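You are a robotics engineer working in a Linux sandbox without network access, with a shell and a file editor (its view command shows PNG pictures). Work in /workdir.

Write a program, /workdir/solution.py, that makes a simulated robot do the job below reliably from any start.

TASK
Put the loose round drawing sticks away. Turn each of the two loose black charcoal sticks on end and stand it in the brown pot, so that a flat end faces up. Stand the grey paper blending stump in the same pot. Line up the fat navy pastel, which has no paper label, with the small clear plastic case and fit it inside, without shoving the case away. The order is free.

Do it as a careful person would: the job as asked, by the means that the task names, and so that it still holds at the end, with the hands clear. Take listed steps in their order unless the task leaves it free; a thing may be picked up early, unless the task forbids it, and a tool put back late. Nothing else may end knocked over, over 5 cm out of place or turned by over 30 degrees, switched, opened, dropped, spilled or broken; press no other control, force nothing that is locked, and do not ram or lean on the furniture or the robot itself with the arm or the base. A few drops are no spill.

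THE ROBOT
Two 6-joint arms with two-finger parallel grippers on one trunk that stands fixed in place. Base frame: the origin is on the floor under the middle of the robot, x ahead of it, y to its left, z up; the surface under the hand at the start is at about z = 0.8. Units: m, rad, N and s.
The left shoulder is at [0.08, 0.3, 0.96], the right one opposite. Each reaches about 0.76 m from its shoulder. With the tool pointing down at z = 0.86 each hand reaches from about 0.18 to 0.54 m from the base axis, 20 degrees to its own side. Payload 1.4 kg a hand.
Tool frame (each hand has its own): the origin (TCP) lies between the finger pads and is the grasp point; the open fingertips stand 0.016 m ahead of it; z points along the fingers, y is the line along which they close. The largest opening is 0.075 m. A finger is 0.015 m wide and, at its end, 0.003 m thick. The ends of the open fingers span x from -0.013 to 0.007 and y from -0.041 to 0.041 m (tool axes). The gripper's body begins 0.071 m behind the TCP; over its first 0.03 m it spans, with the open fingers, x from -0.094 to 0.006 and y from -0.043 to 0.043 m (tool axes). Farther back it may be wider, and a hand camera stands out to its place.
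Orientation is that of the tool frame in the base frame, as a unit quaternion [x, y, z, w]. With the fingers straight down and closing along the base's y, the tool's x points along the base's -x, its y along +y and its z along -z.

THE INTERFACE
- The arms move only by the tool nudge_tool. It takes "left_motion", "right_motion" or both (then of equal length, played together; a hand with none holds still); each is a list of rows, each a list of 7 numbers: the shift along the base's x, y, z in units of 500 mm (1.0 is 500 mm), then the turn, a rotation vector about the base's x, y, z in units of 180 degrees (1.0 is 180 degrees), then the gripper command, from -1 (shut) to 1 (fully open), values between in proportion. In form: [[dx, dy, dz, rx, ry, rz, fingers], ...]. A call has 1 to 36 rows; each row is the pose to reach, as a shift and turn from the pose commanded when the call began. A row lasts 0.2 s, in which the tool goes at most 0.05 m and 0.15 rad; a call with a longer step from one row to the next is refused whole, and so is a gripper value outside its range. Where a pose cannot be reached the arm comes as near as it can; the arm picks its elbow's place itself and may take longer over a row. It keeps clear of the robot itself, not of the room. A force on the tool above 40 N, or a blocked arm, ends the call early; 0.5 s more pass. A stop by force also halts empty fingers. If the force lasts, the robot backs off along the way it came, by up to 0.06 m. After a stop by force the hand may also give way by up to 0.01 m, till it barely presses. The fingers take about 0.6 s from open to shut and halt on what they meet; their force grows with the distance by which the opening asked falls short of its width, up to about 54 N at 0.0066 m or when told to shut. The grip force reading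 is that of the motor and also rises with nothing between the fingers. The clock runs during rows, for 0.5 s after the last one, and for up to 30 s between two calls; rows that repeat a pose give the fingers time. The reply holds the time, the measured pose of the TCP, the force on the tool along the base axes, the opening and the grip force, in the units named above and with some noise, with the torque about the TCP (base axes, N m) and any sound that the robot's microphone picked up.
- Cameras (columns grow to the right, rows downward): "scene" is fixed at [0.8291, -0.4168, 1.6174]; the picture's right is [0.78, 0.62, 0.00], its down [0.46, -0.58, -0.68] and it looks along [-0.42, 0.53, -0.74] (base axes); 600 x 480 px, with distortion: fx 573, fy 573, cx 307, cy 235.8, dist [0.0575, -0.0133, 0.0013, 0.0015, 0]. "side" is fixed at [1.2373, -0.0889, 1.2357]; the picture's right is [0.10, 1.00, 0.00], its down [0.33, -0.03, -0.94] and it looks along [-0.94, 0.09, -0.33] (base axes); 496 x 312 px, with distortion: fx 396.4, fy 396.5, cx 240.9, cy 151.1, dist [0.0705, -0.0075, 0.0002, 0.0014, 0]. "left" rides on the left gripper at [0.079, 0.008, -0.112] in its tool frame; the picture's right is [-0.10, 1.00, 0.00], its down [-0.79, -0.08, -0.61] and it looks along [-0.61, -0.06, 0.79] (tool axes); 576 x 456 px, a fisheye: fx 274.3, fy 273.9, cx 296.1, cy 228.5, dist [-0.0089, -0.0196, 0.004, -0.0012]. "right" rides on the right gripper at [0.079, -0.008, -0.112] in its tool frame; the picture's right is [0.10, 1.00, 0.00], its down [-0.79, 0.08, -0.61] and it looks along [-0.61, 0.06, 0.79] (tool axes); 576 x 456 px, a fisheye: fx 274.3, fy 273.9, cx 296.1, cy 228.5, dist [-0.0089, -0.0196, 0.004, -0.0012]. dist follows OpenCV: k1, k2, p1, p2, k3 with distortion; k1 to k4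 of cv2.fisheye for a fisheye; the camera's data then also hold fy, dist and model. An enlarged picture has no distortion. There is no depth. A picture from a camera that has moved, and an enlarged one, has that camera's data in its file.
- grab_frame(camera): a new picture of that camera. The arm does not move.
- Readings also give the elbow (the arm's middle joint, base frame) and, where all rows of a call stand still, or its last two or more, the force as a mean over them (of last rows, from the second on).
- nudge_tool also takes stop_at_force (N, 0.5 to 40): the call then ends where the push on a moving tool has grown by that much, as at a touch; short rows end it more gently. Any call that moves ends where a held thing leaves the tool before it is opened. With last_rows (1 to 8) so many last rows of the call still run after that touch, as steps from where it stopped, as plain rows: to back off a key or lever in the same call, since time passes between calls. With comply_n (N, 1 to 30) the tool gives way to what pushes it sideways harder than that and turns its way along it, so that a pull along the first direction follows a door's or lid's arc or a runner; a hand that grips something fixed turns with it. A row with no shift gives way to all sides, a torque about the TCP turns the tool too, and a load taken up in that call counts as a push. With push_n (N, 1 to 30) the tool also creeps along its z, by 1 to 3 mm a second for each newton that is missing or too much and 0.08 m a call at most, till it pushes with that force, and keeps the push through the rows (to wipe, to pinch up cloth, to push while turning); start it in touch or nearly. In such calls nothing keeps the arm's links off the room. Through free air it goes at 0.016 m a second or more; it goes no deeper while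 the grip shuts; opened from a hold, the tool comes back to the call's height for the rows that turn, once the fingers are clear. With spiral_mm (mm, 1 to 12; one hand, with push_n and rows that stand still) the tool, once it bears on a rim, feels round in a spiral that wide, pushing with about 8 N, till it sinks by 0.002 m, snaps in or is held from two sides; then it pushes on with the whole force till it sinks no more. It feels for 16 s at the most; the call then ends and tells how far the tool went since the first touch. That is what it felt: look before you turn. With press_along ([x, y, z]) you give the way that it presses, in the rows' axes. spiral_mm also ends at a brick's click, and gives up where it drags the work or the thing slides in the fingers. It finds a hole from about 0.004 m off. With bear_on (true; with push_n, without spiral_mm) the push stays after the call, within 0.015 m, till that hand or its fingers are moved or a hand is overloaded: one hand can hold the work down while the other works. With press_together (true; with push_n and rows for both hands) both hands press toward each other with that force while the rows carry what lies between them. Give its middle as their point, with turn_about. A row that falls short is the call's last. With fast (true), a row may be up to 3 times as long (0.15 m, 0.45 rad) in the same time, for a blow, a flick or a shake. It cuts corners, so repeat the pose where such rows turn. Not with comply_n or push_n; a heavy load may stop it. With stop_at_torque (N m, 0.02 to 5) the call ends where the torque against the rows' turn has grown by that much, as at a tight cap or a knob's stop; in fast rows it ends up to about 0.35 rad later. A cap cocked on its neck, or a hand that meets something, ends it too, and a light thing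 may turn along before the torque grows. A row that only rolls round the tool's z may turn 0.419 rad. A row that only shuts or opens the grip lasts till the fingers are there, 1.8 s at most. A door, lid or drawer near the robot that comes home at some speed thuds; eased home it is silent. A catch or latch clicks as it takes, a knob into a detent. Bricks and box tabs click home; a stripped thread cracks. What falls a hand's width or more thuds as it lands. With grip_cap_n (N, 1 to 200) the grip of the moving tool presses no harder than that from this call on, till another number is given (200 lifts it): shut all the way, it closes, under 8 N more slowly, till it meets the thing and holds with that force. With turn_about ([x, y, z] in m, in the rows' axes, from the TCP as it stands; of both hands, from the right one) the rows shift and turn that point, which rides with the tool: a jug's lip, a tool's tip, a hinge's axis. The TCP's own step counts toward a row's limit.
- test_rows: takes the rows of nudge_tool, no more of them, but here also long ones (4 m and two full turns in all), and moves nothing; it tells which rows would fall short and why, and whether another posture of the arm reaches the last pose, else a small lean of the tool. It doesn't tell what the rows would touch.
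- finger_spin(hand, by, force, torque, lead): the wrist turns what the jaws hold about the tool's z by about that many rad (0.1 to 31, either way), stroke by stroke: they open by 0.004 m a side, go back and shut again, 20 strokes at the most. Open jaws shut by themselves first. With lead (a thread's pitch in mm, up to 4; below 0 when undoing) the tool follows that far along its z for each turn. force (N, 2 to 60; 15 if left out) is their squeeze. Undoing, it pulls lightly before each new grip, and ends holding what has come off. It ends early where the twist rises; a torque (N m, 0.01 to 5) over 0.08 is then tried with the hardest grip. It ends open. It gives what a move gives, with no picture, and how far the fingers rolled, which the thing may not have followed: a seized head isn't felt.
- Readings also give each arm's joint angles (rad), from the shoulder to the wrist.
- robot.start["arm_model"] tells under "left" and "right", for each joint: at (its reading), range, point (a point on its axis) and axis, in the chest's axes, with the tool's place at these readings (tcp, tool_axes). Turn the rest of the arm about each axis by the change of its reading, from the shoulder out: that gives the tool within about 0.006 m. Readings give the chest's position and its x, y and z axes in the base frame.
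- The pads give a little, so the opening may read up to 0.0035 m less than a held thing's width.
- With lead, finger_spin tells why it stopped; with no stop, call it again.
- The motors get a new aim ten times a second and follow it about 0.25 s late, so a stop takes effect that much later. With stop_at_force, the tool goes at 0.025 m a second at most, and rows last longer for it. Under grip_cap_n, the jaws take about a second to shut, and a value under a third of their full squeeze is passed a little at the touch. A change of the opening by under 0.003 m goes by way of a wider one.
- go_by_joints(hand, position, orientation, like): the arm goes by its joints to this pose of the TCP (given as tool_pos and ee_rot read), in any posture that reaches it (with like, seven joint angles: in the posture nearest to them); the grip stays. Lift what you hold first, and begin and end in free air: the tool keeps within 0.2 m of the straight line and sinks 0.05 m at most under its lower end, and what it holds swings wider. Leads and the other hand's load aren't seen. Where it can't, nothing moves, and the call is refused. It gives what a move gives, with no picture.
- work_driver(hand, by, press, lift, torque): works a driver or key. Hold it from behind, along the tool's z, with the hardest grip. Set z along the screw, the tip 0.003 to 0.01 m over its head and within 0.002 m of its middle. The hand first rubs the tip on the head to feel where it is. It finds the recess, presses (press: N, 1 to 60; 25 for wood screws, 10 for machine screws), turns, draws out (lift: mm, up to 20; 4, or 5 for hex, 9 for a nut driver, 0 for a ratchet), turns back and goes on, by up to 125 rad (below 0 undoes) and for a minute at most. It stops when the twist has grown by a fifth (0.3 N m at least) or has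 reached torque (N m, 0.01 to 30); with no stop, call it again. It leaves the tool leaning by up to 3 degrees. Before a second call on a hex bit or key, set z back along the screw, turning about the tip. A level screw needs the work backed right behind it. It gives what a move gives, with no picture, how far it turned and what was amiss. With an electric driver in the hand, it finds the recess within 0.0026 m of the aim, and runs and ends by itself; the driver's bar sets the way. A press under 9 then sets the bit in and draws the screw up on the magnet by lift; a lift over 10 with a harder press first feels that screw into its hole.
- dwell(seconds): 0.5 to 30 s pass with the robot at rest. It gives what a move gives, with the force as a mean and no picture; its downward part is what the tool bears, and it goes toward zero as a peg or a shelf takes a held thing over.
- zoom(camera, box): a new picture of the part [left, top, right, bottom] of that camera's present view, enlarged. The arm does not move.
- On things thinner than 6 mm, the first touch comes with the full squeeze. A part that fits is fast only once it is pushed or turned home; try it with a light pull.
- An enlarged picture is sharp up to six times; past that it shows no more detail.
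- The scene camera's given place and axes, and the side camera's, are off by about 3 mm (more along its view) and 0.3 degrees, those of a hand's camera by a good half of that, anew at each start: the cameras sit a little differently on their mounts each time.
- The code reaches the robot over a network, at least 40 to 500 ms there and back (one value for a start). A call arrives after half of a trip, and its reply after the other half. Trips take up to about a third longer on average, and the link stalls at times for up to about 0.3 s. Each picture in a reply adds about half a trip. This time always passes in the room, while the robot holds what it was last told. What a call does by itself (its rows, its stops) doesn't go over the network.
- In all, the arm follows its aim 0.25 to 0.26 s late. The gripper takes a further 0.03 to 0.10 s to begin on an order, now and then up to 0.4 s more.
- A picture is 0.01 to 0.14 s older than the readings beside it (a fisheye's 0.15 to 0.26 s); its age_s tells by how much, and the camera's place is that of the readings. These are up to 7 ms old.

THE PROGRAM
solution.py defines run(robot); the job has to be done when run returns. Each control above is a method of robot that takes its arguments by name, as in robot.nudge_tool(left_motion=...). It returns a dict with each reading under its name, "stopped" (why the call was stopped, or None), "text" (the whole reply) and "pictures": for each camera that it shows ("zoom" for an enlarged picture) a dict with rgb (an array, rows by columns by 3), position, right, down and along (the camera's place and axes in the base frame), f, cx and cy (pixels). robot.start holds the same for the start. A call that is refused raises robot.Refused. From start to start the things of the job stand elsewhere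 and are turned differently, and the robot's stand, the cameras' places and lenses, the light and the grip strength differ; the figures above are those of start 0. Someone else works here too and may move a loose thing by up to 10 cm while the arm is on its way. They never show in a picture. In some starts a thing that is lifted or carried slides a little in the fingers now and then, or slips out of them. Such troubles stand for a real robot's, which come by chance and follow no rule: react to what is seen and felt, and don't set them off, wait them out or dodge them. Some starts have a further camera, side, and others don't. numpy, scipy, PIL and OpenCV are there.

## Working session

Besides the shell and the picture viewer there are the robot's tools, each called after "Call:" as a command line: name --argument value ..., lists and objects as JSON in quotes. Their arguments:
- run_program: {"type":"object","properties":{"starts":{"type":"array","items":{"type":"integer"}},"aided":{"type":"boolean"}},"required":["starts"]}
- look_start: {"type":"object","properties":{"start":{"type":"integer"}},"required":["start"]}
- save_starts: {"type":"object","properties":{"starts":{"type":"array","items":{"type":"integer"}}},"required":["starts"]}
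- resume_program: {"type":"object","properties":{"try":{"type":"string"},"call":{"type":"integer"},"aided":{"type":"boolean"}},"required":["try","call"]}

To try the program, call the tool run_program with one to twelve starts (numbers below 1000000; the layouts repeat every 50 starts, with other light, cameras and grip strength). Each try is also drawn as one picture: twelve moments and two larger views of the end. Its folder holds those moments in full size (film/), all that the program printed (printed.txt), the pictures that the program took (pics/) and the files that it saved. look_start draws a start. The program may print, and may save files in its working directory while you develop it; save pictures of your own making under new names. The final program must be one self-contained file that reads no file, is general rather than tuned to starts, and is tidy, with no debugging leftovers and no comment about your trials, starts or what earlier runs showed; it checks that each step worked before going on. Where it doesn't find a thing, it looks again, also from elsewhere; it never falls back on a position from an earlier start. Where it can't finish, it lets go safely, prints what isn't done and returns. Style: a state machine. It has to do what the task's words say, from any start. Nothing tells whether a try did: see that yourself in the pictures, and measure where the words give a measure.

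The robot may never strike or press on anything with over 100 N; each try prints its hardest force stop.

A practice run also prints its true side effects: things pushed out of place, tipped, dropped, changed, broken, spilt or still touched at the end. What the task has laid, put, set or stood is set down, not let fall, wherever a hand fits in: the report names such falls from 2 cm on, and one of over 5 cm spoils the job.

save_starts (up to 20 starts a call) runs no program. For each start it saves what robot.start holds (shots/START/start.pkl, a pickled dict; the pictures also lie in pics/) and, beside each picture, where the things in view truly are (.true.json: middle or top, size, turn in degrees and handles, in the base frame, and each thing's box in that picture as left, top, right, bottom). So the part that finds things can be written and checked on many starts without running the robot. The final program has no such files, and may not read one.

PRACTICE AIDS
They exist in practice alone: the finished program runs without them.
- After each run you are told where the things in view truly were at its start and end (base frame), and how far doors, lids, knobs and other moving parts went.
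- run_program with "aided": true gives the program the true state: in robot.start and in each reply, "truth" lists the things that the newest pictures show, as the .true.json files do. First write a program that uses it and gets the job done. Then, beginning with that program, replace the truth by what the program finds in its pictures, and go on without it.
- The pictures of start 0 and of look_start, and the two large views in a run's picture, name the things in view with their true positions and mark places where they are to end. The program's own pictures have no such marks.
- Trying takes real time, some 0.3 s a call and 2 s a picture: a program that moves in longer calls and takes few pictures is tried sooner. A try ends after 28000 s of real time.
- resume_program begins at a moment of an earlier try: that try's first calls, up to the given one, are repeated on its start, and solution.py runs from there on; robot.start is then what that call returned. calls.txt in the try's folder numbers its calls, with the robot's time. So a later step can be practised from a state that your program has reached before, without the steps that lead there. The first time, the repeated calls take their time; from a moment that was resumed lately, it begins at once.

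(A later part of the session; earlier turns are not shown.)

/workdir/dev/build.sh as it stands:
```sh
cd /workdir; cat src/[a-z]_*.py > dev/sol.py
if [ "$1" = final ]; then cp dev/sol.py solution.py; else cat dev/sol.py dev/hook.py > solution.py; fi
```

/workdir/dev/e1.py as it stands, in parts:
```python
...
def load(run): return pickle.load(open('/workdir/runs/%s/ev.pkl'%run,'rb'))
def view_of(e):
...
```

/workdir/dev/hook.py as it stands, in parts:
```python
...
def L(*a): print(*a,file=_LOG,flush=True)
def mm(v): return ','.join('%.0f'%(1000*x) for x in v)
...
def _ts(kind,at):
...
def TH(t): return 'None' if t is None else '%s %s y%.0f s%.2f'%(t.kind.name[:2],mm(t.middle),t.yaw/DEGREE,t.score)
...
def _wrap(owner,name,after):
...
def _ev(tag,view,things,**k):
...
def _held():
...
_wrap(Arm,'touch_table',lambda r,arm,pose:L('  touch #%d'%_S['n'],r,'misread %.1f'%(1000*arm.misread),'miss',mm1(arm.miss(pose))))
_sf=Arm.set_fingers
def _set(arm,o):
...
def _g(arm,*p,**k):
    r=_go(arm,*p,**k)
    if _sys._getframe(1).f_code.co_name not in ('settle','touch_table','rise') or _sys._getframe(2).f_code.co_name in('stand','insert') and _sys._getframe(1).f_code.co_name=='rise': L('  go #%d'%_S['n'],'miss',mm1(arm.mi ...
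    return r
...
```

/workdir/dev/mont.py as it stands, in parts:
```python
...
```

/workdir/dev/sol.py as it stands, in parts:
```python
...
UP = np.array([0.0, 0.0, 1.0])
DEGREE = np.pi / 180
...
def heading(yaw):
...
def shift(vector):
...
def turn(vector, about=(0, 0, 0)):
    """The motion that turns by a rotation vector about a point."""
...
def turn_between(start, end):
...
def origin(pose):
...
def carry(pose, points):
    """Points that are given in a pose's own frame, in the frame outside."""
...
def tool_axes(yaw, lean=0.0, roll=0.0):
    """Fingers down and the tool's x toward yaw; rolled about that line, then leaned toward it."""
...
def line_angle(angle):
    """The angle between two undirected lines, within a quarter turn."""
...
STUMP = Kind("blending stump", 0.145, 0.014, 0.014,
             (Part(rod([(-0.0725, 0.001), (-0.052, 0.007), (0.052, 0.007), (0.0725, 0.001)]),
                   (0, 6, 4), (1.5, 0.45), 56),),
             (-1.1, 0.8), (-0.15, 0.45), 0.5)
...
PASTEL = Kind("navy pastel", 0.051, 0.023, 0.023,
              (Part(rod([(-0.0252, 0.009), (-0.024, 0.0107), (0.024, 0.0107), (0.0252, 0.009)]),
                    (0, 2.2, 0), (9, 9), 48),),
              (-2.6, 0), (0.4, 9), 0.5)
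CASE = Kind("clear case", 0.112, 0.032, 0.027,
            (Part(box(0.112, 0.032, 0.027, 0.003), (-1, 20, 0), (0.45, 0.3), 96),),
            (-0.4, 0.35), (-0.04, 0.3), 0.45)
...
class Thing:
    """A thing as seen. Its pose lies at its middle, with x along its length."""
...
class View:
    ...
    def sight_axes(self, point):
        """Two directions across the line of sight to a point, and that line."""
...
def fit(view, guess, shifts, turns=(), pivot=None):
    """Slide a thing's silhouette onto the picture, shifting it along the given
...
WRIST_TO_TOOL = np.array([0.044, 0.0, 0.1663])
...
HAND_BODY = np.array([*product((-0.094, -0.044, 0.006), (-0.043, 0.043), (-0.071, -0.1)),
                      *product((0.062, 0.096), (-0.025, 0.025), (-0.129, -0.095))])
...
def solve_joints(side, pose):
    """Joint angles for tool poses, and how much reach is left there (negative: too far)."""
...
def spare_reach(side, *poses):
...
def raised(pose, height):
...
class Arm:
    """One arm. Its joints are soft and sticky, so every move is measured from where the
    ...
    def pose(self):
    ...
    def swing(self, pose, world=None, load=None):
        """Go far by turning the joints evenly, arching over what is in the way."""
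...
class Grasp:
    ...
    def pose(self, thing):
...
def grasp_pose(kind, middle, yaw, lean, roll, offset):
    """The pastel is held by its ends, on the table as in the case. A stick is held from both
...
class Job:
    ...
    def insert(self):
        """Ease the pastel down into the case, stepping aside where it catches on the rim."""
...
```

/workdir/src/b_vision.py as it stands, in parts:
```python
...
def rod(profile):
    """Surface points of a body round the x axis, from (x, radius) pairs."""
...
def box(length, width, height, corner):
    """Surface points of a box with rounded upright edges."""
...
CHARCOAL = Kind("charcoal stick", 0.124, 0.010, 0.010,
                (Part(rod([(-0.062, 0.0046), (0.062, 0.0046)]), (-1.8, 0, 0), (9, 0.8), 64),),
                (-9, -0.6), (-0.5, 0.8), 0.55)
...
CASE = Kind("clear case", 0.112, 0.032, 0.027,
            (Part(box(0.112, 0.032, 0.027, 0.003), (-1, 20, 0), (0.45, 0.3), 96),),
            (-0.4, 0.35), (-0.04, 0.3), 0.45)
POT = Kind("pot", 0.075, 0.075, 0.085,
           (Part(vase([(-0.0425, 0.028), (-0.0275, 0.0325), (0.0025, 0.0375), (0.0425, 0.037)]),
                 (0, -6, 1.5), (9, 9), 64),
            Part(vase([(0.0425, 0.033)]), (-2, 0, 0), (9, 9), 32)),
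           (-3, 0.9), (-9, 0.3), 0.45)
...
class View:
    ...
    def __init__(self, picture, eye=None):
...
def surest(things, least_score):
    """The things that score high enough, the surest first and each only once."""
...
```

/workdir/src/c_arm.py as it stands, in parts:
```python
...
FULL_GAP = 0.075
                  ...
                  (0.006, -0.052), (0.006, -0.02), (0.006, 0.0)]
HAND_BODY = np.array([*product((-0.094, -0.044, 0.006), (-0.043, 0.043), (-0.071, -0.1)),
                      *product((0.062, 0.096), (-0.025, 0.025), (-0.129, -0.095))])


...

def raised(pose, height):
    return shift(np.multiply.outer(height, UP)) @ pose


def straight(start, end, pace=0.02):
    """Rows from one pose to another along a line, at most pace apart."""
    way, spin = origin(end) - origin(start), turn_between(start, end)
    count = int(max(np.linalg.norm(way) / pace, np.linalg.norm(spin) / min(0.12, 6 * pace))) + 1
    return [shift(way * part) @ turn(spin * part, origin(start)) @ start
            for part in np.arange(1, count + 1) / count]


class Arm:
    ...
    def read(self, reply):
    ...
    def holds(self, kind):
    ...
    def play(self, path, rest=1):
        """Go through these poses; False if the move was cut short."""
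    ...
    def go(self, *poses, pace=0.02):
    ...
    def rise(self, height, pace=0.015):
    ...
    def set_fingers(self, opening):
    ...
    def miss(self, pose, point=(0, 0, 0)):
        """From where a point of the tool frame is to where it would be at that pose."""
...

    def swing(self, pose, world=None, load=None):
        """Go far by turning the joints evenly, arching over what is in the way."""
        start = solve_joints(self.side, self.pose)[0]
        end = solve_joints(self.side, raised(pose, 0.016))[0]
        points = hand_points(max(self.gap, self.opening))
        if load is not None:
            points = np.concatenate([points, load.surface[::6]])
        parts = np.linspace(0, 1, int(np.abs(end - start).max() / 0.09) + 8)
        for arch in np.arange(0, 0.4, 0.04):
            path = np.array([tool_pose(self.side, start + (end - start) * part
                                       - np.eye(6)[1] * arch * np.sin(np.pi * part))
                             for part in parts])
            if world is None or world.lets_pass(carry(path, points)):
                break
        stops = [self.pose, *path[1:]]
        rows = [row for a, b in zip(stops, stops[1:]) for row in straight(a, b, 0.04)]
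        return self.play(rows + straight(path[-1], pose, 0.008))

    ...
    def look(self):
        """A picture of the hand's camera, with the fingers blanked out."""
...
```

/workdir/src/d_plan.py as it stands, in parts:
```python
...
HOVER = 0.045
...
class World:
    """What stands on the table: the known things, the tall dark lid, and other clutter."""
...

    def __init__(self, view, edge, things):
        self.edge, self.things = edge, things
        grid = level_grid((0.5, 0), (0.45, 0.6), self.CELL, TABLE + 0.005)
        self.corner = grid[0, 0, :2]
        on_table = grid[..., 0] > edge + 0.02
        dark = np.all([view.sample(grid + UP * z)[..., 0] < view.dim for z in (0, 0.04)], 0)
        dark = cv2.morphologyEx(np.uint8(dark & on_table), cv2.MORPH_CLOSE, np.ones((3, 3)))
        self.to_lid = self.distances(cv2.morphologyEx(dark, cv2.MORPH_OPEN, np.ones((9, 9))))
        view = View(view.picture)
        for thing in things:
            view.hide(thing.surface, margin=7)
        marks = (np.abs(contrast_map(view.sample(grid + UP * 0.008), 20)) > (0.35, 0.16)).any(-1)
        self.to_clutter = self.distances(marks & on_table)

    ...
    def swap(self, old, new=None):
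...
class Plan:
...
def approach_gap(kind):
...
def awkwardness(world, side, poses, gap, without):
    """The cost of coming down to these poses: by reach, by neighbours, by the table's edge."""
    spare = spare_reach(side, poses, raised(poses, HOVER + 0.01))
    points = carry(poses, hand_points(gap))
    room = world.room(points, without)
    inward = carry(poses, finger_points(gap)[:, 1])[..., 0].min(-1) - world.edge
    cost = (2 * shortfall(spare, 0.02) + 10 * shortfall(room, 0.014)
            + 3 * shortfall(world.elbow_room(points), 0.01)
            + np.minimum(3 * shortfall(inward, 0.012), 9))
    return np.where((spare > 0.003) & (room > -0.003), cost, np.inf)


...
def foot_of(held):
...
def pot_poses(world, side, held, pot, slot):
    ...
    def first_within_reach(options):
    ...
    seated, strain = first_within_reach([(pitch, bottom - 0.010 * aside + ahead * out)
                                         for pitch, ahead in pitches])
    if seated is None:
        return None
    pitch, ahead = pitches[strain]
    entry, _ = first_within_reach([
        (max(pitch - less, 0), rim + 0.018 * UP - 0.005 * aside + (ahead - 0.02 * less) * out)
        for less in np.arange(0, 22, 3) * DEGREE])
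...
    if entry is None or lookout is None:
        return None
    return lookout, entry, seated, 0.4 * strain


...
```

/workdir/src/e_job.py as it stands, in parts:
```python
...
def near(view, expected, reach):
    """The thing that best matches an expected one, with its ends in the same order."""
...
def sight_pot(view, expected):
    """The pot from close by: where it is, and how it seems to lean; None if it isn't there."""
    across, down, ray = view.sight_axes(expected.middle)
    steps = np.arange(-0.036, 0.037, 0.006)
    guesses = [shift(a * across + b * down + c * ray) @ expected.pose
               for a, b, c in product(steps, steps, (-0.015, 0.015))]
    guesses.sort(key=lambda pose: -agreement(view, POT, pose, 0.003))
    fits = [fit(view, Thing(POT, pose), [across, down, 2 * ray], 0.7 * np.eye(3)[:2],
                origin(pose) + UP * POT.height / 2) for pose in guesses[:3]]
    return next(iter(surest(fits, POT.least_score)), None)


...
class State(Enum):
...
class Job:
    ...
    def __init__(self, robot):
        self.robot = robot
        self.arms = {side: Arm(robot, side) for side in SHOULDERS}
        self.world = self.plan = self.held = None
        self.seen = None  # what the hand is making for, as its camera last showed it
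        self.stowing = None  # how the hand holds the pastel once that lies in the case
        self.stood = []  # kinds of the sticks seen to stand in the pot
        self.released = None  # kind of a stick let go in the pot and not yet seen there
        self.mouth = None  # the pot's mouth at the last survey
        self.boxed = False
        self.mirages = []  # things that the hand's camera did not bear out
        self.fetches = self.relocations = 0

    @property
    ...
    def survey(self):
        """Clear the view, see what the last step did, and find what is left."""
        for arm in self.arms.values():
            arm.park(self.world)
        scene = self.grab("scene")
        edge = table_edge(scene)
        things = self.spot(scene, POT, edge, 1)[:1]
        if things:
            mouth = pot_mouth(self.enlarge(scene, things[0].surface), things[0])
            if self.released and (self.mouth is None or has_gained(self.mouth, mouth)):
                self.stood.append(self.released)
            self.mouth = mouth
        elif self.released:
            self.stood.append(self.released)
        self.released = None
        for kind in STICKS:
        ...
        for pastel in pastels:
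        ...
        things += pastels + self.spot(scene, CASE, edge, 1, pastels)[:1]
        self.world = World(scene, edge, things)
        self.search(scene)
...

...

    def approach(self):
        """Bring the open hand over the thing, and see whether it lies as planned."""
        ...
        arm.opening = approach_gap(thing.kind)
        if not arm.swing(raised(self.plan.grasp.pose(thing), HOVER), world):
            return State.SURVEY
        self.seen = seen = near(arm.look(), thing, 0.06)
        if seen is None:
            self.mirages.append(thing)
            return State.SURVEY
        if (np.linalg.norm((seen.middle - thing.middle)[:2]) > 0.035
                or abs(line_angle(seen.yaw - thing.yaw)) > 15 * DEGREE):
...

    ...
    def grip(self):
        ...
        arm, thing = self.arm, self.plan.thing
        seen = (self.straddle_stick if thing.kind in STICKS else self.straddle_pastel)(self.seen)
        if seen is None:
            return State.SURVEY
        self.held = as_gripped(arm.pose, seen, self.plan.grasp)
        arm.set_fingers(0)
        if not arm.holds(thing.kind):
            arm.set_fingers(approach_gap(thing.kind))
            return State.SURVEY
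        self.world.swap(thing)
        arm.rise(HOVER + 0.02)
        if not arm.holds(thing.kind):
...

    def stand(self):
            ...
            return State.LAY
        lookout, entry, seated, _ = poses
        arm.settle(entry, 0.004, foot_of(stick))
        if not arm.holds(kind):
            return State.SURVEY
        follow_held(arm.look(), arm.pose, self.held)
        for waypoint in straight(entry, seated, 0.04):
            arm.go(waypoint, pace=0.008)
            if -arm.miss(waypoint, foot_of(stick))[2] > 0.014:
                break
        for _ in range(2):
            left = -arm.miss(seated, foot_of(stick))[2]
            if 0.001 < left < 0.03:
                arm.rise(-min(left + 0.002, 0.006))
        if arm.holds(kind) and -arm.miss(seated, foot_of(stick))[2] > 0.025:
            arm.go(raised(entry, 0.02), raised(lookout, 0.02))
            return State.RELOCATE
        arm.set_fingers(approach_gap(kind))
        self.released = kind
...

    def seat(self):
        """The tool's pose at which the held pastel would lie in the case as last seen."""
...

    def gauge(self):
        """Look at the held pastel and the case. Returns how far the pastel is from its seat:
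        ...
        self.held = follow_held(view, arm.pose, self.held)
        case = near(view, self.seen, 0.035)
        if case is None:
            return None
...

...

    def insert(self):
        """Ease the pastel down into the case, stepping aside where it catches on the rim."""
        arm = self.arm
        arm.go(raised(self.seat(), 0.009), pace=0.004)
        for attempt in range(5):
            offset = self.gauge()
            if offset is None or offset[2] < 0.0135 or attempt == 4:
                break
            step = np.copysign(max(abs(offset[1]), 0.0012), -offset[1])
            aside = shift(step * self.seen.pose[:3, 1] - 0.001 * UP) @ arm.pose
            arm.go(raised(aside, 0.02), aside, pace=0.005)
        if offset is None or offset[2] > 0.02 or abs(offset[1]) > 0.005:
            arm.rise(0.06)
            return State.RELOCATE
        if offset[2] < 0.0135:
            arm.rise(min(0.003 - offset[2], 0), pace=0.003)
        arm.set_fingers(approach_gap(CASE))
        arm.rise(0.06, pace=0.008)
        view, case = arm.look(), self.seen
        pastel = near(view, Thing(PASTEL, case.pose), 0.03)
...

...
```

View /tmp/e.png

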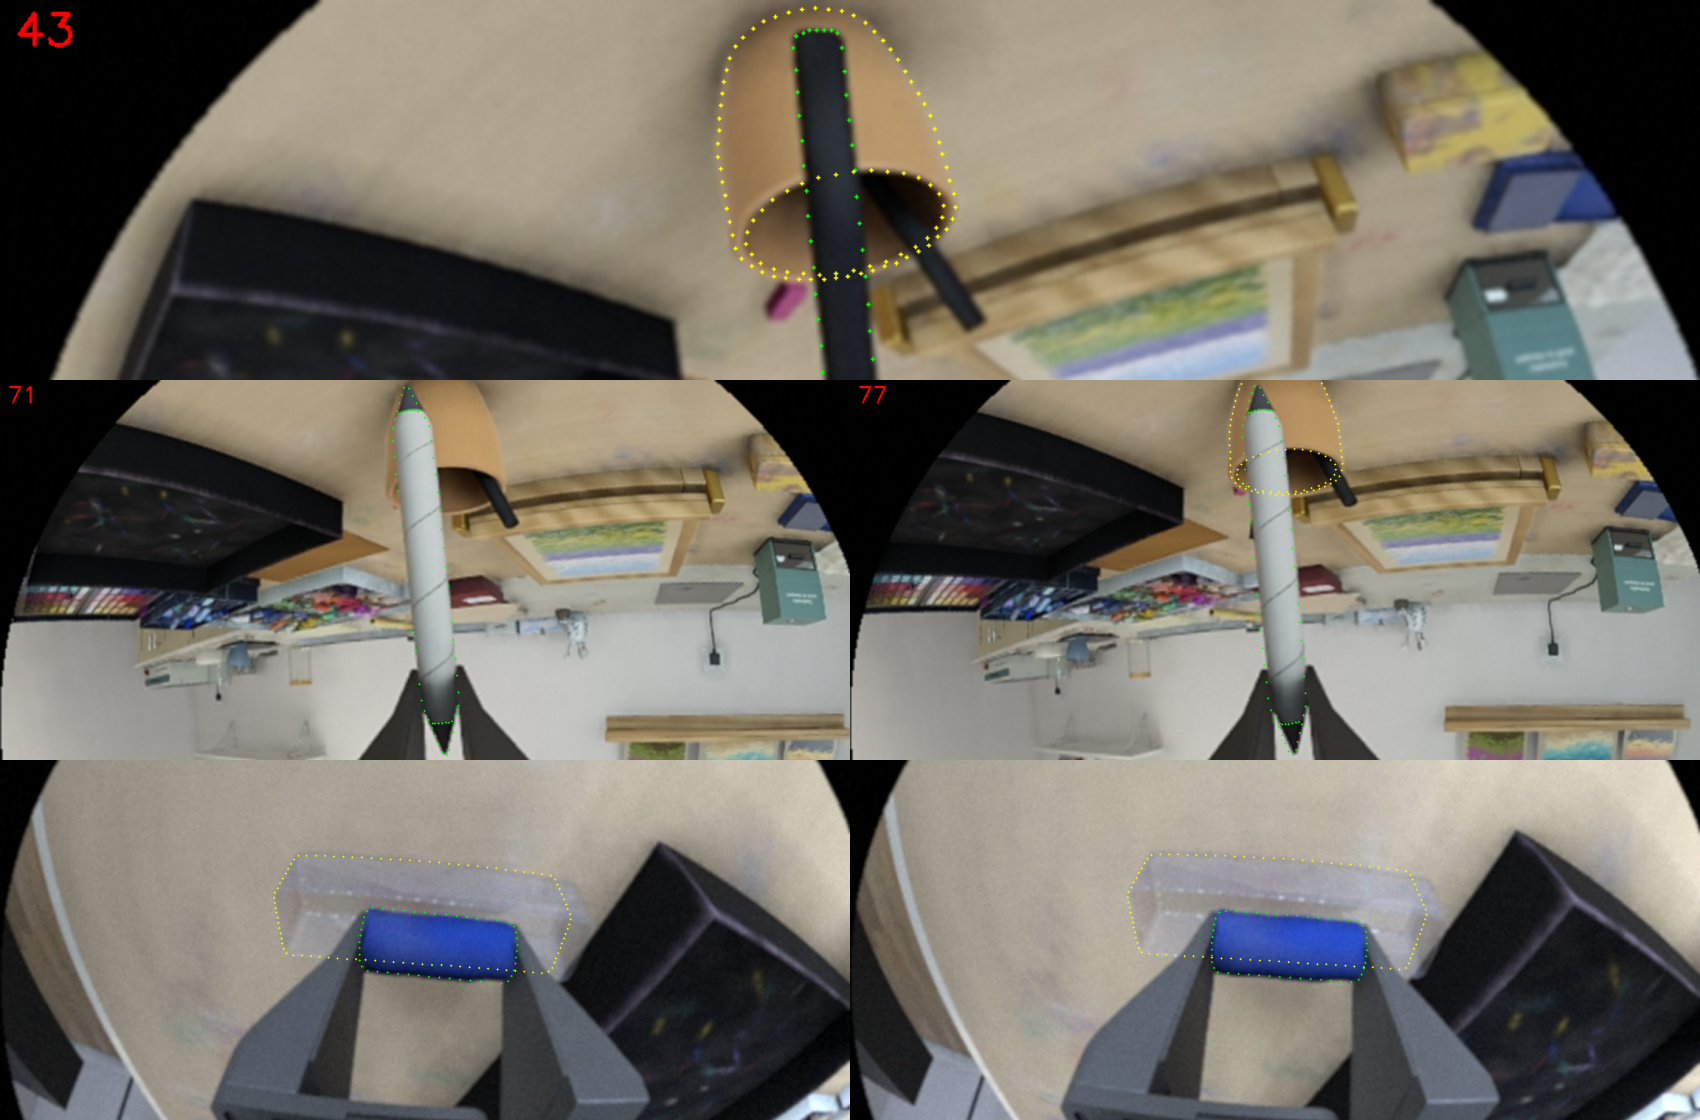

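```bash
cd /workdir; for s in 4 2 0 3; do echo == $s; awk '/^STAND/{p=1} /^(SURVEY|RELOC|LAY)/{if(p)print "";p=0} p&&/settle/{printf "S %s | ",$8} p&&/  go #/{printf "%s %s %s| ",$4,$6,$9}' runs/010_start$s/log.txt | sed 's/\]//g'; done
```

```text
== 4
S -0.0,-0.0,-0.0 | 0.5,-0.3,-9.0 714,18,936 f873| -0.4,1.7,3.5 716,15,890 f828| -0.5,-0.1,-5.9 718,14,867 f805| -0.3,-0.1,-5.0 718,14,866 f804| -2.2,1.1,-5.7 721,13,866 f804| 1.6,3.4,24.4 729,27,864 f803| 
S -0.1,-0.1,9.0 | 0.8,0.0,-9.0 710,16,938 f876| -0.1,-0.3,-15.7 713,17,914 f851| -5.6,-2.1,20.0 624,54,971 f910| 
S -1.0,1.1,-4.1 | 1.0,0.3,-19.6 709,15,952 f890| -3.6,-1.2,17.4 620,53,977 f916| 
S -1.7,-1.1,4.4 | 1.1,-0.9,-21.7 709,17,956 f893| -3.4,-1.8,16.1 620,53,980 f920| 
S -0.9,-0.0,3.3 | 1.2,0.1,-1.4 712,13,929 f867| 1.6,-0.1,-17.7 714,15,914 f851| -5.6,-1.2,12.6 628,51,976 f916| 
S 0.5,1.7,4.1 | -1.5,3.1,-0.8 714,11,928 f866| 1.9,-1.5,4.5 712,17,890 f828| 0.6,-1.6,-16.6 717,18,879 f817| -0.7,0.1,-3.6 718,18,876 f814| -1.2,0.0,-1.3 719,18,872 f810| -4.4,-1.5,13.3 705,2,862 f803| 
S 1.2,-0.1,3.8 | 1.1,1.9,-9.7 707,20,955 f882| -1.7,0.5,-2.8 713,22,914 f842| -0.3,1.2,-1.1 714,21,880 f807| 0.0,-0.1,-3.2 714,21,880 f807| 0.0,0.0,0.5 714,22,876 f804| -3.4,-1.9,19.2 703,42,875 f803| 
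== 2
S -0.0,0.8,7.7 | -0.3,-0.9,0.5 744,143,930 f868| 0.3,0.0,-6.5 744,141,905 f843| -1.8,-0.1,-3.9 746,140,869 f807| -0.7,-0.1,-3.3 747,140,867 f805| -0.2,0.4,-2.3 747,139,866 f804| -0.3,3.1,21.9 741,157,863 f803| 
S -1.9,-2.9,-0.2 | -0.8,0.2,5.8 740,138,927 f865| 0.2,0.5,-4.2 740,138,905 f843| 0.1,1.0,-15.5 742,139,884 f822| 0.2,0.0,1.5 741,139,877 f815| -0.3,-0.2,-0.9 742,139,872 f809| -2.5,-1.5,15.3 745,155,861 f803| 
S -0.2,-0.4,-0.1 | 0.2,-0.5,-4.3 743,142,944 f872| 1.8,0.2,-3.0 741,142,909 f837| -2.3,1.4,-23.1 747,140,898 f826| 1.2,-0.4,1.8 746,140,890 f818| 0.4,0.0,1.0 745,140,883 f811| -4.3,1.1,13.7 720,144,870 f801| 
== 0
S -0.1,0.0,-0.1 | 0.4,-0.0,1.8 734,97,928 f866| -2.0,0.3,-4.9 738,94,902 f840| -1.2,-0.2,-2.0 738,93,866 f804| -0.5,0.2,-3.7 739,92,866 f804| -0.3,0.2,-3.6 740,92,866 f804| 2.6,2.6,29.8 728,119,863 f803| 
S -0.5,0.4,5.1 | 0.2,0.1,2.2 731,105,928 f865| 0.8,-0.6,2.0 734,106,895 f832| -1.9,1.9,-4.5 739,104,867 f805| -0.1,-0.1,-4.5 740,104,867 f804| -1.0,0.4,-4.5 741,104,866 f804| -3.0,-3.9,19.9 734,112,859 f803| 
S 0.1,0.2,-1.3 | 0.1,-0.3,-4.0 728,102,950 f878| 0.2,0.3,0.9 730,101,911 f838| -1.0,1.1,0.7 733,100,878 f805| 0.9,-0.2,14.8 722,80,873 f801| 
== 3
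S 0.4,0.5,-0.7 | 0.5,-0.6,3.4 742,11,927 f865| -0.8,-0.3,-2.6 746,10,900 f838| 0.4,0.4,-1.8 748,8,867 f805| -0.5,-0.1,-2.7 748,8,866 f804| -3.4,2.4,18.1 744,25,863 f803| 
S 0.7,0.9,-2.1 | 0.9,0.9,-13.1 741,1,946 f884| -1.1,-0.5,1.7 744,4,898 f835| -1.6,0.3,0.5 746,5,866 f804| 0.1,-2.7,12.8 752,-11,863 f803| 

S 0.3,0.0,-1.5 | 0.1,-0.5,-2.5 735,9,944 f871| -0.9,-0.1,-0.8 739,7,910 f837| -1.9,0.7,-0.6 743,6,877 f804| -2.4,0.4,12.2 725,17,873 f801| 
```

```bash
cd /workdir; cat > dev/c1.py <<'E'
import sys,glob; sys.path.insert(0,'/workdir/dev')
from e1 import *
import sol
def samples(runs):
    for run in runs:
        ev=load(run)
        for e in ev:
            if e['tag']=='held' and e['exp'][0]==PASTEL.name:
                c0=[q for q in ev if q['tag']=='near' and q['pic']['n']==e['pic']['n'] and q['things']]
                tp=[q for q in e['truth'] if q['name']=='fat pastel']; tc=[q for q in e['truth'] if q['name']=='clear pastel case']
                if c0 and tp and tc: yield run,e,c0[0],tp[0],tc[0]
def err(e,p,c,tp,tc):
    ax=turn(c.yaw*UP)[:3,:3]
    if ax[:,1]@e['tool'][:3,0]<0: ax=ax*[-1,-1,1]
    y=np.radians(tc['yaw']); y+=np.pi*(heading(y)@ax[:,0]<0)
    cax=c.pose[:3,:3]*(1 if c.pose[:3,0]@ax[:,0]>0 else np.array([-1,-1,1]))
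    est=(p.middle-c.middle)@cax; tr=(np.array(tp['centre'])-tc['centre']-UP*0.0005)@turn(y*UP)[:3,:3]
    pa=cax.T@p.pose[:3,0]
    dy=line_angle(np.arctan2(pa[1],pa[0])-np.radians(tp['yaw']-tc['yaw']))/DEGREE
    return np.r_[(est-tr)*1e3,dy,tr[2]*1e3]
def table(runs,fn):
    R={}
    for run,e,c0,tp,tc in samples(runs):
        p,c=fn(e,c0); R.setdefault(run,[]).append(np.r_[err(e,p,c,tp,tc),c.score,p.score,np.arcsin(c.pose[2,0])/DEGREE])
    M=[]
    for run,r in R.items():
        r=np.array(r); l=r[r[:,4]<45]
        if len(l): M.append(np.median(l,0)); print(run,len(l),'med',np.round(M[-1][[0,1,2,3,7]],1),'sd',np.round(l.std(0)[[0,1,2,3,7]],1),'s',np.round(M[-1][5:7],2),'hi',np.round(r[r[:,4]>=45].mean(0)[:4],1) if (r[:,4]>=45).any() else '')
    print('mean',np.round(np.mean(M,0)[:4],1),'sd',np.round(np.std(M,0)[:4],1))
def asrun(e,c0): return Thing(PASTEL,*e['things'][0][1:]),Thing(CASE,*c0['things'][0][1:])
def free(e,c0):
    p,c=asrun(e,c0); v=view_of(c0); r=v.sight_axes(c.middle)[2]; x,y=c.pose[:3,:2].T
    fs=[fit(v,Thing(CASE,shift(d*r+a*x)@c.pose),[x,y,2*r],[UP,y+0*x,]) for d,a in ((0,0),(-.012,.004),(-.012,-.004))]
    return p,max(fs,key=lambda t:t.score)
if __name__=='__main__':
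    runs=[r.split('/')[-1] for a in sys.argv[1:] for r in sorted(glob.glob('/workdir/runs/%s*'%a))]
    table(runs,asrun); table(runs,free)
E
time python3 dev/c1.py 010
```

```text
010_start0 10 med [-0.   2.   1.9  0.   0. ] sd [1.7 2.6 3.9 1.4 0. ] s [0.59 0.88] hi [-0.6  1.   1.4 -0.2]
010_start1 6 med [-1.7  0.9  0.3  2.4  0. ] sd [0.4 0.8 0.6 0.9 0. ] s [0.63 0.72] hi [-3.5  0.4  0.9  1.4]
010_start2 6 med [-2.3  4.   2.3  1.1  0. ] sd [0.3 1.1 1.1 0.7 0. ] s [0.73 0.87] hi [-5.   5.9  2.9 -0.6]
010_start3 4 med [-0.6  0.8  0.4 -0.9  0. ] sd [0.2 0.5 0.6 0.3 0. ] s [0.75 0.94] hi [-1.6  2.   0.5 -0.3]
010_start4 7 med [ 0.1  2.3  1.8 -0.2  0. ] sd [0.3 0.3 0.4 0.6 0. ] s [0.73 0.94] hi [ 0.3  2.3  1.8 -0.3]
mean [-0.9  2.   1.3  0.5] sd [0.9 1.1 0.8 1.1]
010_start0 10 med [ 1.   1.9  1.8 -0.2  1.3] sd [1.1 1.8 2.7 1.6 1.6] s [0.6  0.88] hi [-0.3  1.   1.4 -0.2]
010_start1 6 med [-0.6  1.   0.5  1.   1.9] sd [0.6 0.8 0.7 0.6 0.7] s [0.64 0.72] hi [-1.5  0.6  1.4  0.6]
010_start2 6 med [-0.5  4.   2.2 -0.7  2.6] sd [0.3 1.1 1.  0.8 0.5] s [0.74 0.87] hi [-0.9  6.1  2.7 -1.6]
010_start3 4 med [ 0.1  0.9  0.6 -1.5  1.3] sd [0.3 0.3 0.6 0.3 0.3] s [0.75 0.94] hi [-0.6  2.   0.5 -0.8]
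010_start4 7 med [-0.   2.3  1.8  0.2  0. ] sd [0.5 0.4 0.4 0.8 0.6] s [0.74 0.94] hi [-0.1  2.3  1.8 -0.1]
mean [ 0.   2.   1.4 -0.3] sd [0.6 1.1 0.7 0.8]
real	0m9.844s
user	0m9.630s
sys	0m0.355s
```

```bash
cd /workdir; grep -h -A1 "touch #" runs/010_start*/log.txt | grep near | awk '{split($4,a,","); print $3,a[3]}' | sort | uniq -c | tr '\n' ';'; cat dev/sol.py > solution.py; cat >> solution.py <<'E'

def run(robot):
    import pickle
    arm=Arm(robot,'right'); r=robot.grab_frame(camera='right'); print(list(r))
    w=None
    arm.swing(shift([0.33,-0.05,0.9])@tool_axes(np.pi))
    rng=np.random.default_rng(0); out=[]
    while len(out)<260:
        pose=grasp_pose(STUMP,np.array([rng.uniform(0.2,0.36),rng.uniform(-0.3,0.25),0.807]),np.array(rng.uniform(0,6.28)),np.array(rng.uniform(-25,24)*DEGREE),np.array(rng.uniform(-12,12)*DEGREE),0.042)
        if spare_reach('right',pose)<0.003: continue
        rows=[[*map(float,(origin(p)-origin(arm.pose))/0.5),*map(float,turn_between(arm.pose,p)/np.pi),0.0] for p in (raised(pose,0.06),pose)]
        try: t=robot.test_rows(right_motion=rows)
        except robot.Refused as e: t={'text':'REF '+str(e)}
        out.append((pose,t['text']))
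    print(list(t)); pickle.dump(out,open('probe.pkl','wb'))
E
```

```text
      1 bl 804;      3 bl 807;      1 bl 808;      1 bl 810;      1 bl 814;      1 ch 797;      3 ch 798;      1 ch 799;      1 ch 800;      3 ch 803;      1 ch 805;      2 ch 807;
```

Call:
run_program --starts '[5]'

```text
start 5: the program ran to its end; ended at 36 s after 262 calls; force stops 0; side effects: none; picture: runs/011_start5/film.png
truly, at the start (base frame, m): charcoal stick middle [0.437, 0.13, 0.805], turned 73.0 degrees; brush water pot middle [0.698, 0.048, 0.842], turned 16.0 degrees; charcoal stick middle [0.356, 0.084, 0.805], turned 92.0 degrees; paper blending stump middle [0.264, 0.046, 0.807], turned 135.0 degrees; fat pastel middle [0.26, -0.17, 0.811], turned 100.0 degrees; clear case top [0.385, -0.053, 0.804], turned 54.0 degrees; blue working pastel middle [0.544, 0.299, 0.812], turned -7.0 degrees; pastel dish middle [0.55, 0.28, 0.807], turned -94.0 degrees; red working pastel middle [0.556, 0.335, 0.812], turned -1.0 degrees; yellow working pastel middle [0.556, 0.263, 0.812], turned -1.0 degrees; green working pastel middle [0.544, 0.227, 0.812], turned -7.0 degrees; square pastel middle [0.51, -0.454, 0.815], turned -90.0 degrees; square pastel middle [0.53, -0.454, 0.815], turned -89.0 degrees; square pastel middle [0.55, -0.453, 0.815], turned -90.0 degrees; square pastel middle [0.51, -0.501, 0.815], turned -90.0 degrees; square pastel middle [0.57, -0.453, 0.815], turned -90.0 degrees
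truly, at the end (base frame, m): charcoal stick middle [0.437, 0.13, 0.805], turned 73.0 degrees; brush water pot middle [0.698, 0.048, 0.842], turned 16.0 degrees; charcoal stick middle [0.356, 0.084, 0.805], turned 92.0 degrees; paper blending stump middle [0.264, 0.046, 0.807], turned 135.0 degrees; fat pastel middle [0.26, -0.17, 0.811], turned 100.0 degrees; clear case top [0.385, -0.053, 0.804], turned 54.0 degrees; clear pastel case middle [0.385, -0.053, 0.813], turned 54.0 degrees; blue working pastel middle [0.544, 0.299, 0.812], turned -7.0 degrees; pastel dish middle [0.55, 0.28, 0.807], turned -94.0 degrees; red working pastel middle [0.556, 0.335, 0.812], turned -1.0 degrees; yellow working pastel middle [0.556, 0.263, 0.812], turned -1.0 degrees; green working pastel middle [0.544, 0.227, 0.812], turned -7.0 degrees; sanguine pastel pencil middle [0.59, 0.47, 0.804], turned -2.0 degrees; indigo pastel pencil middle [0.59, 0.505, 0.804], turned 2.0 degrees; thick pastel middle [0.675, 0.27, 0.809], turned -70.0 degrees; eraser middle [0.7, 0.37, 0.806], turned -60.0 degrees
['stopped', 'text', 'taken', 'pictures']
['stopped', 'text', 'every row is in reach', 'pictures']
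```

```bash
cd /workdir; sh dev/build.sh; cat > /tmp/t1.py <<'E'
import sys,re,collections; sys.path.insert(0,'/workdir/dev')
from e1 import *
out=pickle.load(open('runs/011_start5/probe.pkl','rb'))
C=collections.Counter(re.sub(r'-?\d+\.?\d*','#',t)[:330] for p,t in out)
for k,v in C.most_common(8): print(v,repr(k))
bad=[(p,t) for p,t in out if 'every row is in reach: True' not in t and 'itself' in t or 'own' in t]
for p,t in bad[:3]: print(t)
E
python3 /tmp/t1.py
```

```text
201 'every row is in reach'
27 "right hand would fall short: row # (row #: the arm would meet the robot's body; short by # m and # rad; no clear posture reaches the last pose from here; it does with the tool turned by [#, #, #] rad about the base axes)"
9 "right hand would fall short: row # (row #: the arm would meet the robot's body; short by # m and # rad; no clear posture reaches the last pose from here)"
9 "right hand would fall short: row #, # (row #: the arm would meet the robot's body; short by # m and # rad; no clear posture reaches the last pose from here)"
5 'right hand would fall short: row # (row #: joint # at its end (# is at the shoulder); short by # m and # rad; another posture of the arm reaches the last pose)'
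4 'right hand would fall short: row #, # (row #: joint # at its end (# is at the shoulder); short by # m and # rad; no clear posture reaches the last pose from here)'
2 'right hand would fall short: row #, # (row #: joint # at its end (# is at the shoulder); short by # m and # rad; another posture of the arm reaches the last pose)'
1 'right hand would fall short: row #, # (row #: the arm would meet the other arm; short by # m and # rad; no clear posture reaches the last pose from here)'
```

```bash
cd /workdir; cat > /tmp/t1.py <<'E'
import sys,re,collections; sys.path.insert(0,'/workdir/dev')
from e1 import *
out=pickle.load(open('runs/011_start5/probe.pkl','rb'))
P=np.array([p for p,t in out]); body=np.array(["robot's body" in t for p,t in out]); ok=np.array([t.startswith('every') for p,t in out])
short=np.array([float((re.findall(r'short by ([\d.]+) m',t) or [0])[0]) for p,t in out])
pts=carry(P,HAND_BODY); W=carry(P,[-WRIST_TO_TOOL])[:,0]
F=np.c_[pts[:,:12,0].min(1),pts[:,12:,0].min(1),W[:,0],W[:,1],W[:,2],P[:,0,3],short]*1e3
key=np.minimum(F[:,0],F[:,1]); 
for i in np.argsort(key)[:105]:
    print('%s%.0f/%.0f/w%.0f,%.0f s%.0f'%('B' if body[i] else '.' if ok[i] else 'j',*F[i,:4],F[i,6]),end='  ')
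print('\n',[np.round(F[i]).astype(int).tolist() for i in np.argsort(key)[105:] if body[i]])
for (p,t) in out:
    if 'joint' in t: print(np.round(solve_joints('right',p)[0],2),re.findall(r'joint \d',t),re.findall(r'short by ([\d.]+) m and ([\d.]+)',t))
E
python3 /tmp/t1.py
```

```text
B57/209/w109,124 s58  B69/170/w118,168 s31  B74/195/w137,-148 s35  j75/216/w106,-2 s84  j76/234/w136,5 s102  B77/158/w121,-146 s29  B81/219/w108,-194 s61  B83/222/w145,-37 s60  B95/214/w143,68 s44  B97/232/w120,49 s36  B98/248/w139,61 s39  B100/255/w183,105 s8  B101/246/w136,-115 s30  j101/225/w138,185 s17  B101/247/w156,114 s34  B105/251/w158,-103 s36  j106/260/w190,96 s124  B107/257/w150,62 s25  B107/228/w183,-115 s6  B178/108/w211,-236 s17  B109/212/w158,-46 s43  B110/268/w174,-7 s27  B111/266/w167,-26 s22  B112/258/w166,-67 s27  B112/205/w175,-216 s18  .196/114/w232,93 s0  j114/261/w151,11 s83  B116/270/w204,1 s45  B117/185/w166,-101 s59  B120/233/w214,-46 s54  B121/239/w181,-41 s31  B123/221/w183,186 s37  B124/206/w183,183 s4  B124/202/w189,99 s11  .208/125/w255,-296 s0  .200/126/w254,-179 s0  j126/259/w150,-8 s47  .217/127/w260,-159 s0  B127/285/w186,-8 s15  .198/127/w245,-246 s0  B127/161/w168,121 s14  B128/229/w194,143 s34  .219/129/w246,28 s0  .205/129/w256,-101 s0  .221/131/w261,-263 s0  B131/270/w213,145 s14  B136/278/w197,133 s16  .182/136/w232,-84 s0  B138/221/w189,-58 s24  j230/139/w277,161 s8  B143/140/w174,-149 s46  .234/141/w267,-38 s0  .234/142/w277,-183 s0  B145/172/w179,146 s48  .239/145/w270,73 s0  .236/147/w262,113 s0  j234/148/w281,183 s20  .233/150/w280,-278 s0  .195/151/w252,-249 s0  B151/282/w217,6 s4  B154/202/w207,67 s41  B154/288/w186,90 s30  .223/156/w285,-336 s0  B156/266/w198,-119 s35  .185/158/w248,-134 s0  .237/158/w308,-214 s0  B158/297/w211,143 s16  .159/284/w228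,103 s0  .210/159/w254,-96 s0  .233/160/w300,102 s0  B180/160/w244,-162 s4  .227/162/w283,-276 s0  B165/279/w230,-139 s5  .167/248/w245,-300 s0  .167/303/w241,2 s0  .258/168/w281,-66 s0  B168/169/w206,-48 s17  .261/169/w290,-125 s0  B169/229/w245,-2 s8  .252/171/w285,-14 s0  B176/171/w225,111 s11  .171/229/w238,-192 s0  .240/173/w278,137 s0  .174/204/w213,91 s0  .257/174/w313,-59 s0  .197/174/w266,-170 s0  .258/175/w313,121 s0  .176/324/w267,-67 s0  .176/241/w245,49 s0  .269/176/w311,-286 s0  .236/177/w300,-302 s0  .181/178/w246,-314 s0  .178/198/w219,-10 s0  .178/315/w265,-33 s0  .179/316/w235,-168 s0  .179/266/w240,-21 s0  .270/182/w317,38 s0  .182/325/w269,47 s0  j182/325/w215,189 s165  .182/256/w226,-119 s0  .273/183/w320,-171 s0  .216/184/w293,-391 s0  .184/251/w229,-127 s0  .223/185/w281,-62 s0  .267/185/w319,-275 s0  
 []
[ 1.14  1.23  0.52  1.25 -0.12  0.88] ['joint 4'] [('0.02', '0.017')]
[ 1.26  1.03  1.03  0.77 -0.2  -1.97] ['joint 6'] [('0.165', '1.833')]
[ 1.1   1.19  0.77  1.51 -0.27 -0.83] ['joint 4'] [('0.043', '0.96')]
[ 1.13  1.13  0.74  1.29 -0.08  1.16] ['joint 4'] [('0.008', '0.0')]
[ 1.25  0.78  1.4   1.29  0.29 -1.97] ['joint 6'] [('0.124', '1.937')]
[0.61 1.17 0.77 1.4  0.3  1.19] ['joint 4'] [('0.015', '0.087')]
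[ 0.96  1.09  0.92  1.42 -0.19 -0.7 ] ['joint 4'] [('0.013', '0.367')]
[ 1.29  0.37  2.16  0.36 -0.14 -1.9 ] ['joint 6'] [('0.083', '1.798')]
[ 1.33  0.36  2.07  0.76  0.05 -1.93] ['joint 6'] [('0.102', '1.798')]
[ 0.86  1.05  0.87  1.35 -0.26  1.74] ['joint 4'] [('0.005', '0.035')]
[ 1.27  0.41  2.17  0.59 -0.44 -2.01] ['joint 6'] [('0.047', '1.658')]
[ 1.42  0.37  2.17  0.65 -0.31 -1.82] ['joint 6'] [('0.084', '1.78')]
```

```bash
cd /workdir; python3 - <<'E'
def sub(f,a,b,n=1):
    s=open(f).read(); assert a in s,(f,a); open(f,'w').write(s.replace(a,b,n))
V='src/b_vision.py'; A='src/c_arm.py'; P='src/d_plan.py'; J='src/e_job.py'
sub(V,"box(0.112, 0.032, 0.027, 0.003)","box(0.1106, 0.032, 0.027, 0.003)")
sub(V,"rod([(-0.062, 0.0046), (0.062, 0.0046)])","rod([(-0.0605, 0.0046), (0.0605, 0.0046)])")
sub(A,'''    def swing(self, pose''','''    def lower(self, pose, point):
        """Ease a point of the tool frame down to a pose, till it is there or rests on something,
        and take the pressure off again. Returns how far short it has stayed."""
        left, strain = -self.miss(pose, point)[2], 0.0
        for _ in range(16):
            if left < 0.002 or strain > (0.007 if left < 0.008 else 0.026):
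                break
            step = np.clip(left / 2, 0.006, 0.025 if strain < 0.008 else 0.008)
            goal = between(self.pose, pose, min(step / left, 1))
            moved = self.go(raised(goal, min(left - step, 0)), pace=0.008)
            progress = left + self.miss(pose, point)[2]
            left -= progress
            strain = max(step - progress, 0) + (strain if progress < 0.003 else 0)
            if not moved:
                return left
        self.rise(strain)
        return left

    def wiggle(self, stroke, sink):
        """Go to and fro while sinking a little, so that what sticks comes free."""
        swings = np.tile([1, 1, -1, -1], 3)
        return self.play([raised(shift(way * stroke) @ self.pose, -sink * row / len(swings))
                          for row, way in enumerate([*swings, 0])])

    def swing(self, pose''')
sub(A,'''def straight(start, end, pace=0.02):
    """Rows from one pose to another along a line, at most pace apart."""
    way, spin = origin(end) - origin(start), turn_between(start, end)
    count = int(max(np.linalg.norm(way) / pace, np.linalg.norm(spin) / min(0.12, 6 * pace))) + 1
    return [shift(way * part) @ turn(spin * part, origin(start)) @ start
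            for part in np.arange(1, count + 1) / count]
''','''def between(start, end, part):
    return (shift((origin(end) - origin(start)) * part)
            @ turn(turn_between(start, end) * part, origin(start)) @ start)


def straight(start, end, pace=0.02):
    """Rows from one pose to another along a line, at most pace apart."""
    way, spin = origin(end) - origin(start), turn_between(start, end)
    count = int(max(np.linalg.norm(way) / pace, np.linalg.norm(spin) / min(0.12, 6 * pace))) + 1
    return [between(start, end, (row + 1) / count) for row in range(count)]
''')
sub(A,'''HAND_BODY = np.array([*product((-0.094, -0.044, 0.006), (-0.043, 0.043), (-0.071, -0.1)),
                      *product((0.062, 0.096), (-0.025, 0.025), (-0.129, -0.095))])
''','''GRIPPER_BODY = list(product((-0.094, -0.044, 0.006), (-0.043, 0.043), (-0.071, -0.1)))
CAMERA_BODY = list(product((0.062, 0.096), (-0.025, 0.025), (-0.129, -0.095)))
HAND_BODY = np.array(GRIPPER_BODY + CAMERA_BODY)
''')
sub(A,'''def raised(pose, height):''','''def trunk_room(pose):
    """How much nearer to the trunk the robot would let the hand come."""
    return np.minimum(carry(pose, GRIPPER_BODY)[..., 0].min(-1) - 0.178,
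                      carry(pose, CAMERA_BODY)[..., 0].min(-1) - 0.125)


def raised(pose, height):''')
sub(P,'''    def __init__(self, view, edge, things):
        self.edge, self.things = edge, things
''','''    def __init__(self, view, edge, things, setbacks):
        self.edge, self.things = edge, things
        self.setbacks = setbacks  # (side, pose) of grasps that came to nothing
''')
sub(P,'''    """The cost of coming down to these poses: by reach, by neighbours, by the table's edge."""
    spare = spare_reach(side, poses, raised(poses, HOVER + 0.01))
''','''    """The cost of coming down to these poses: by reach, by neighbours, by the table's edge,
    and by how like they are to grasps that have failed."""
    spare = np.minimum(spare_reach(side, poses, raised(poses, HOVER + 0.01)), trunk_room(poses))
''')
sub(P,'''    return np.where((spare > 0.003)''','''    for failed in (pose for hand, pose in world.setbacks if hand == side):
        unlikeness = (np.linalg.norm(origin(poses) - origin(failed), axis=-1) / 0.06
                      + np.linalg.norm(poses[..., :3, :3] - failed[:3, :3], axis=(-2, -1)))
        cost = cost + 4 * np.maximum(0, 1 - unlikeness)
    return np.where((spare > 0.003)''')
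sub(P,'''    lookout, _ = first_within_reach([(pitch, rim + 0.025 * UP - 0.11 * out)
                                     for pitch in np.arange(35, 10, -3) * DEGREE])
''','''    lookout, _ = first_within_reach([
        (pitch, rim + 0.022 * UP - 0.115 * out + beside * np.cross(UP, out))
        for pitch in np.arange(35, 10, -3) * DEGREE
        for beside in np.multiply((-0.055, 0.055), 1 if slot == 0 else -1)])
''')
sub(J,"self.world = World(scene, edge, things)","self.world = World(scene, edge, things, self.setbacks)")
sub(J,"        self.fetches = self.relocations = 0\n","        self.setbacks = []\n        self.fetches = self.relocations = 0\n")
sub(J,"    return next(iter(surest(fits, POT.least_score)), None)\n",'''    return next(iter(surest(fits, POT.least_score - 0.08)), None)


def sight_case(view, expected):
    """The case from close by, with the tilt that it seems to have; None if it isn't there."""
    def refit(case):
        along, across = case.pose[:3, :2].T
        return fit(view, case, [along, across, 2 * view.sight_axes(case.middle)[2]], [UP, across])

    tracked = refit(expected)
    found = near(view, expected, 0.035)
    found = found and refit(found)
    if found and found.score > tracked.score + 0.05 * (expected.score > 0):
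        return found
    return tracked if tracked.score >= CASE.least_score else None
''')
sub(J,"        case = near(view, self.seen, 0.035)\n","        case = sight_case(view, self.seen)\n")
sub(J,"found.score > tracked.score + 0.05 * (expected.score > 0)","found.score > tracked.score + 0.04")
s=open(J).read()
a=s.index("        lookout, entry, seated, _ = poses"); b=s.index("    def seat(self):")
s=s[:a]+'''        lookout, entry, seated, _ = poses
        arm.go(raised(entry, 0.035), entry, pace=0.015)
        if not arm.holds(kind):
            return State.SURVEY
        left = arm.lower(seated, foot_of(stick))
        if 0.012 < left < POT.height - 0.02 and arm.holds(kind):
            arm.wiggle(0.008 * arm.pose[:3, 1], 0.004)
            left = arm.lower(seated, foot_of(stick))
        if left > 0.025 and arm.holds(kind):
            arm.go(raised(entry, 0.045), raised(lookout, 0.04))
            return State.RELOCATE
        arm.set_fingers(approach_gap(kind))
        self.released = kind
        arm.go(raised(entry, 0.01), raised(lookout, 0.03), pace=0.015)
        return State.SURVEY

'''+s[b:]
a=s.index("    def insert(self):"); b=s.index("        view, case = arm.look(), self.seen")
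s=s[:a]+'''    def insert(self):
        """Ease the pastel down into the case, work it past the rim, and let go of it."""
        arm = self.arm
        arm.go(raised(self.seat(), 0.011), pace=0.004)
        offset = self.gauge()
        for _ in range(3):
            if offset is None or offset[2] < 0.009:
                break
            arm.wiggle(0.006 * self.seen.pose[:3, 0], 0.003)
            offset = self.gauge()
        if offset is None or offset[2] > 0.02 or abs(offset[1]) > 0.005:
            arm.rise(0.07)
            return State.RELOCATE
        arm.rise(0.008)
        # Fingers that open while they leave the case cannot lift it with them.
        for opening, height in ((approach_gap(CASE), 0.018), (FULL_GAP, 0.045)):
            arm.set_fingers(opening)
            arm.rise(height, pace=0.008)
'''+s[b:]
s=s.replace('''        if not arm.swing(raised(self.plan.grasp.pose(thing), HOVER), world):
            return State.SURVEY
''','''        if not arm.swing(raised(self.plan.grasp.pose(thing), HOVER), world):
            return self.give_up_grasp()
''').replace('''            self.mirages.append(thing)
            return State.SURVEY
''','''            self.mirages.append(thing)
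            return self.give_up_grasp()
''').replace('''(self.seen)
        if seen is None:
            return State.SURVEY
''','''(self.seen)
        if seen is None:
            return self.give_up_grasp()
''').replace('''            arm.set_fingers(approach_gap(thing.kind))
            return State.SURVEY
        self.world.swap(thing)
''','''            arm.set_fingers(approach_gap(thing.kind))
            return self.give_up_grasp()
        self.world.swap(thing)
''').replace('''    def approach(self):''','''    def give_up_grasp(self):
        self.setbacks.append((self.plan.grasp.side, self.plan.grasp.pose(self.plan.thing)))
        return State.SURVEY

    def approach(self):''')
open(J,'w').write(s)
H='dev/hook.py'
sub(H,"_sf=Arm.set_fingers","""_wrap(Arm,'lower',lambda r,arm,*a:L('  lower #%d left %.1f'%(_S['n'],1000*r),_held()))
_wrap(Arm,'wiggle',lambda r,arm,*a:L('  wiggle #%d'%_S['n'],mm(origin(arm.pose)),_held()))
def _a(r,view,exp,*a,**k):
    L('  case #%d'%view.picture['n'],TH(r),_ts(CASE,exp.middle)); _ev('case',view,[r],exp=(exp.kind.name,exp.pose))
_wrap(_M,'sight_case',_a)
_sf=Arm.set_fingers""")
sub(H,"('settle','touch_table','rise')","('settle','touch_table','rise','lower')")
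sub('dev/c1.py',"q['tag']=='near'","q['tag']=='case'")
E
sh dev/build.sh; cat dev/p1.py
```

```text
from v1 import *
for s in range(int(sys.argv[1]),int(sys.argv[2])):
    st=pickle.load(open(f'/workdir/shots/{s}/start.pkl','rb')); v=View(st['pictures']['scene']); T=truth(s); t0=time.time()
    th=[Thing.on_table(k,p,y) for k in T for p,y in T[k]]
    w=World(v,table_edge(v),th)
    # the unparked grippers would count as lid
    g=level_grid((0.5,0),(0.45,0.6),0.004,0.8); m=(w.to_lid==0)
    n,lab,stt,cen=cv2.connectedComponentsWithStats(np.uint8(m)); keep=[i for i in range(1,n) if cen[i][1]*0.004+0.05>0.52]
    w.to_lid=w.distances(np.isin(lab,keep)); w.to_clutter[g[...,0]<0.42]=0.05
    o='%2d '%s; slot=0
    for t in th[:4]:
        p=best_plan(w,t,slot); slot+=1
        if p is None: o+='| NONE '; continue
        g=p.grasp; o+='| %s%s b%3.0f r%3.0f %4.1f '%('*' if p.stopover else ' ',g.side[0],g.lean/DEGREE,g.roll/DEGREE,p.cost)
        w.swap(t)
    print(o,'%.0fs'%(time.time()-t0))
```

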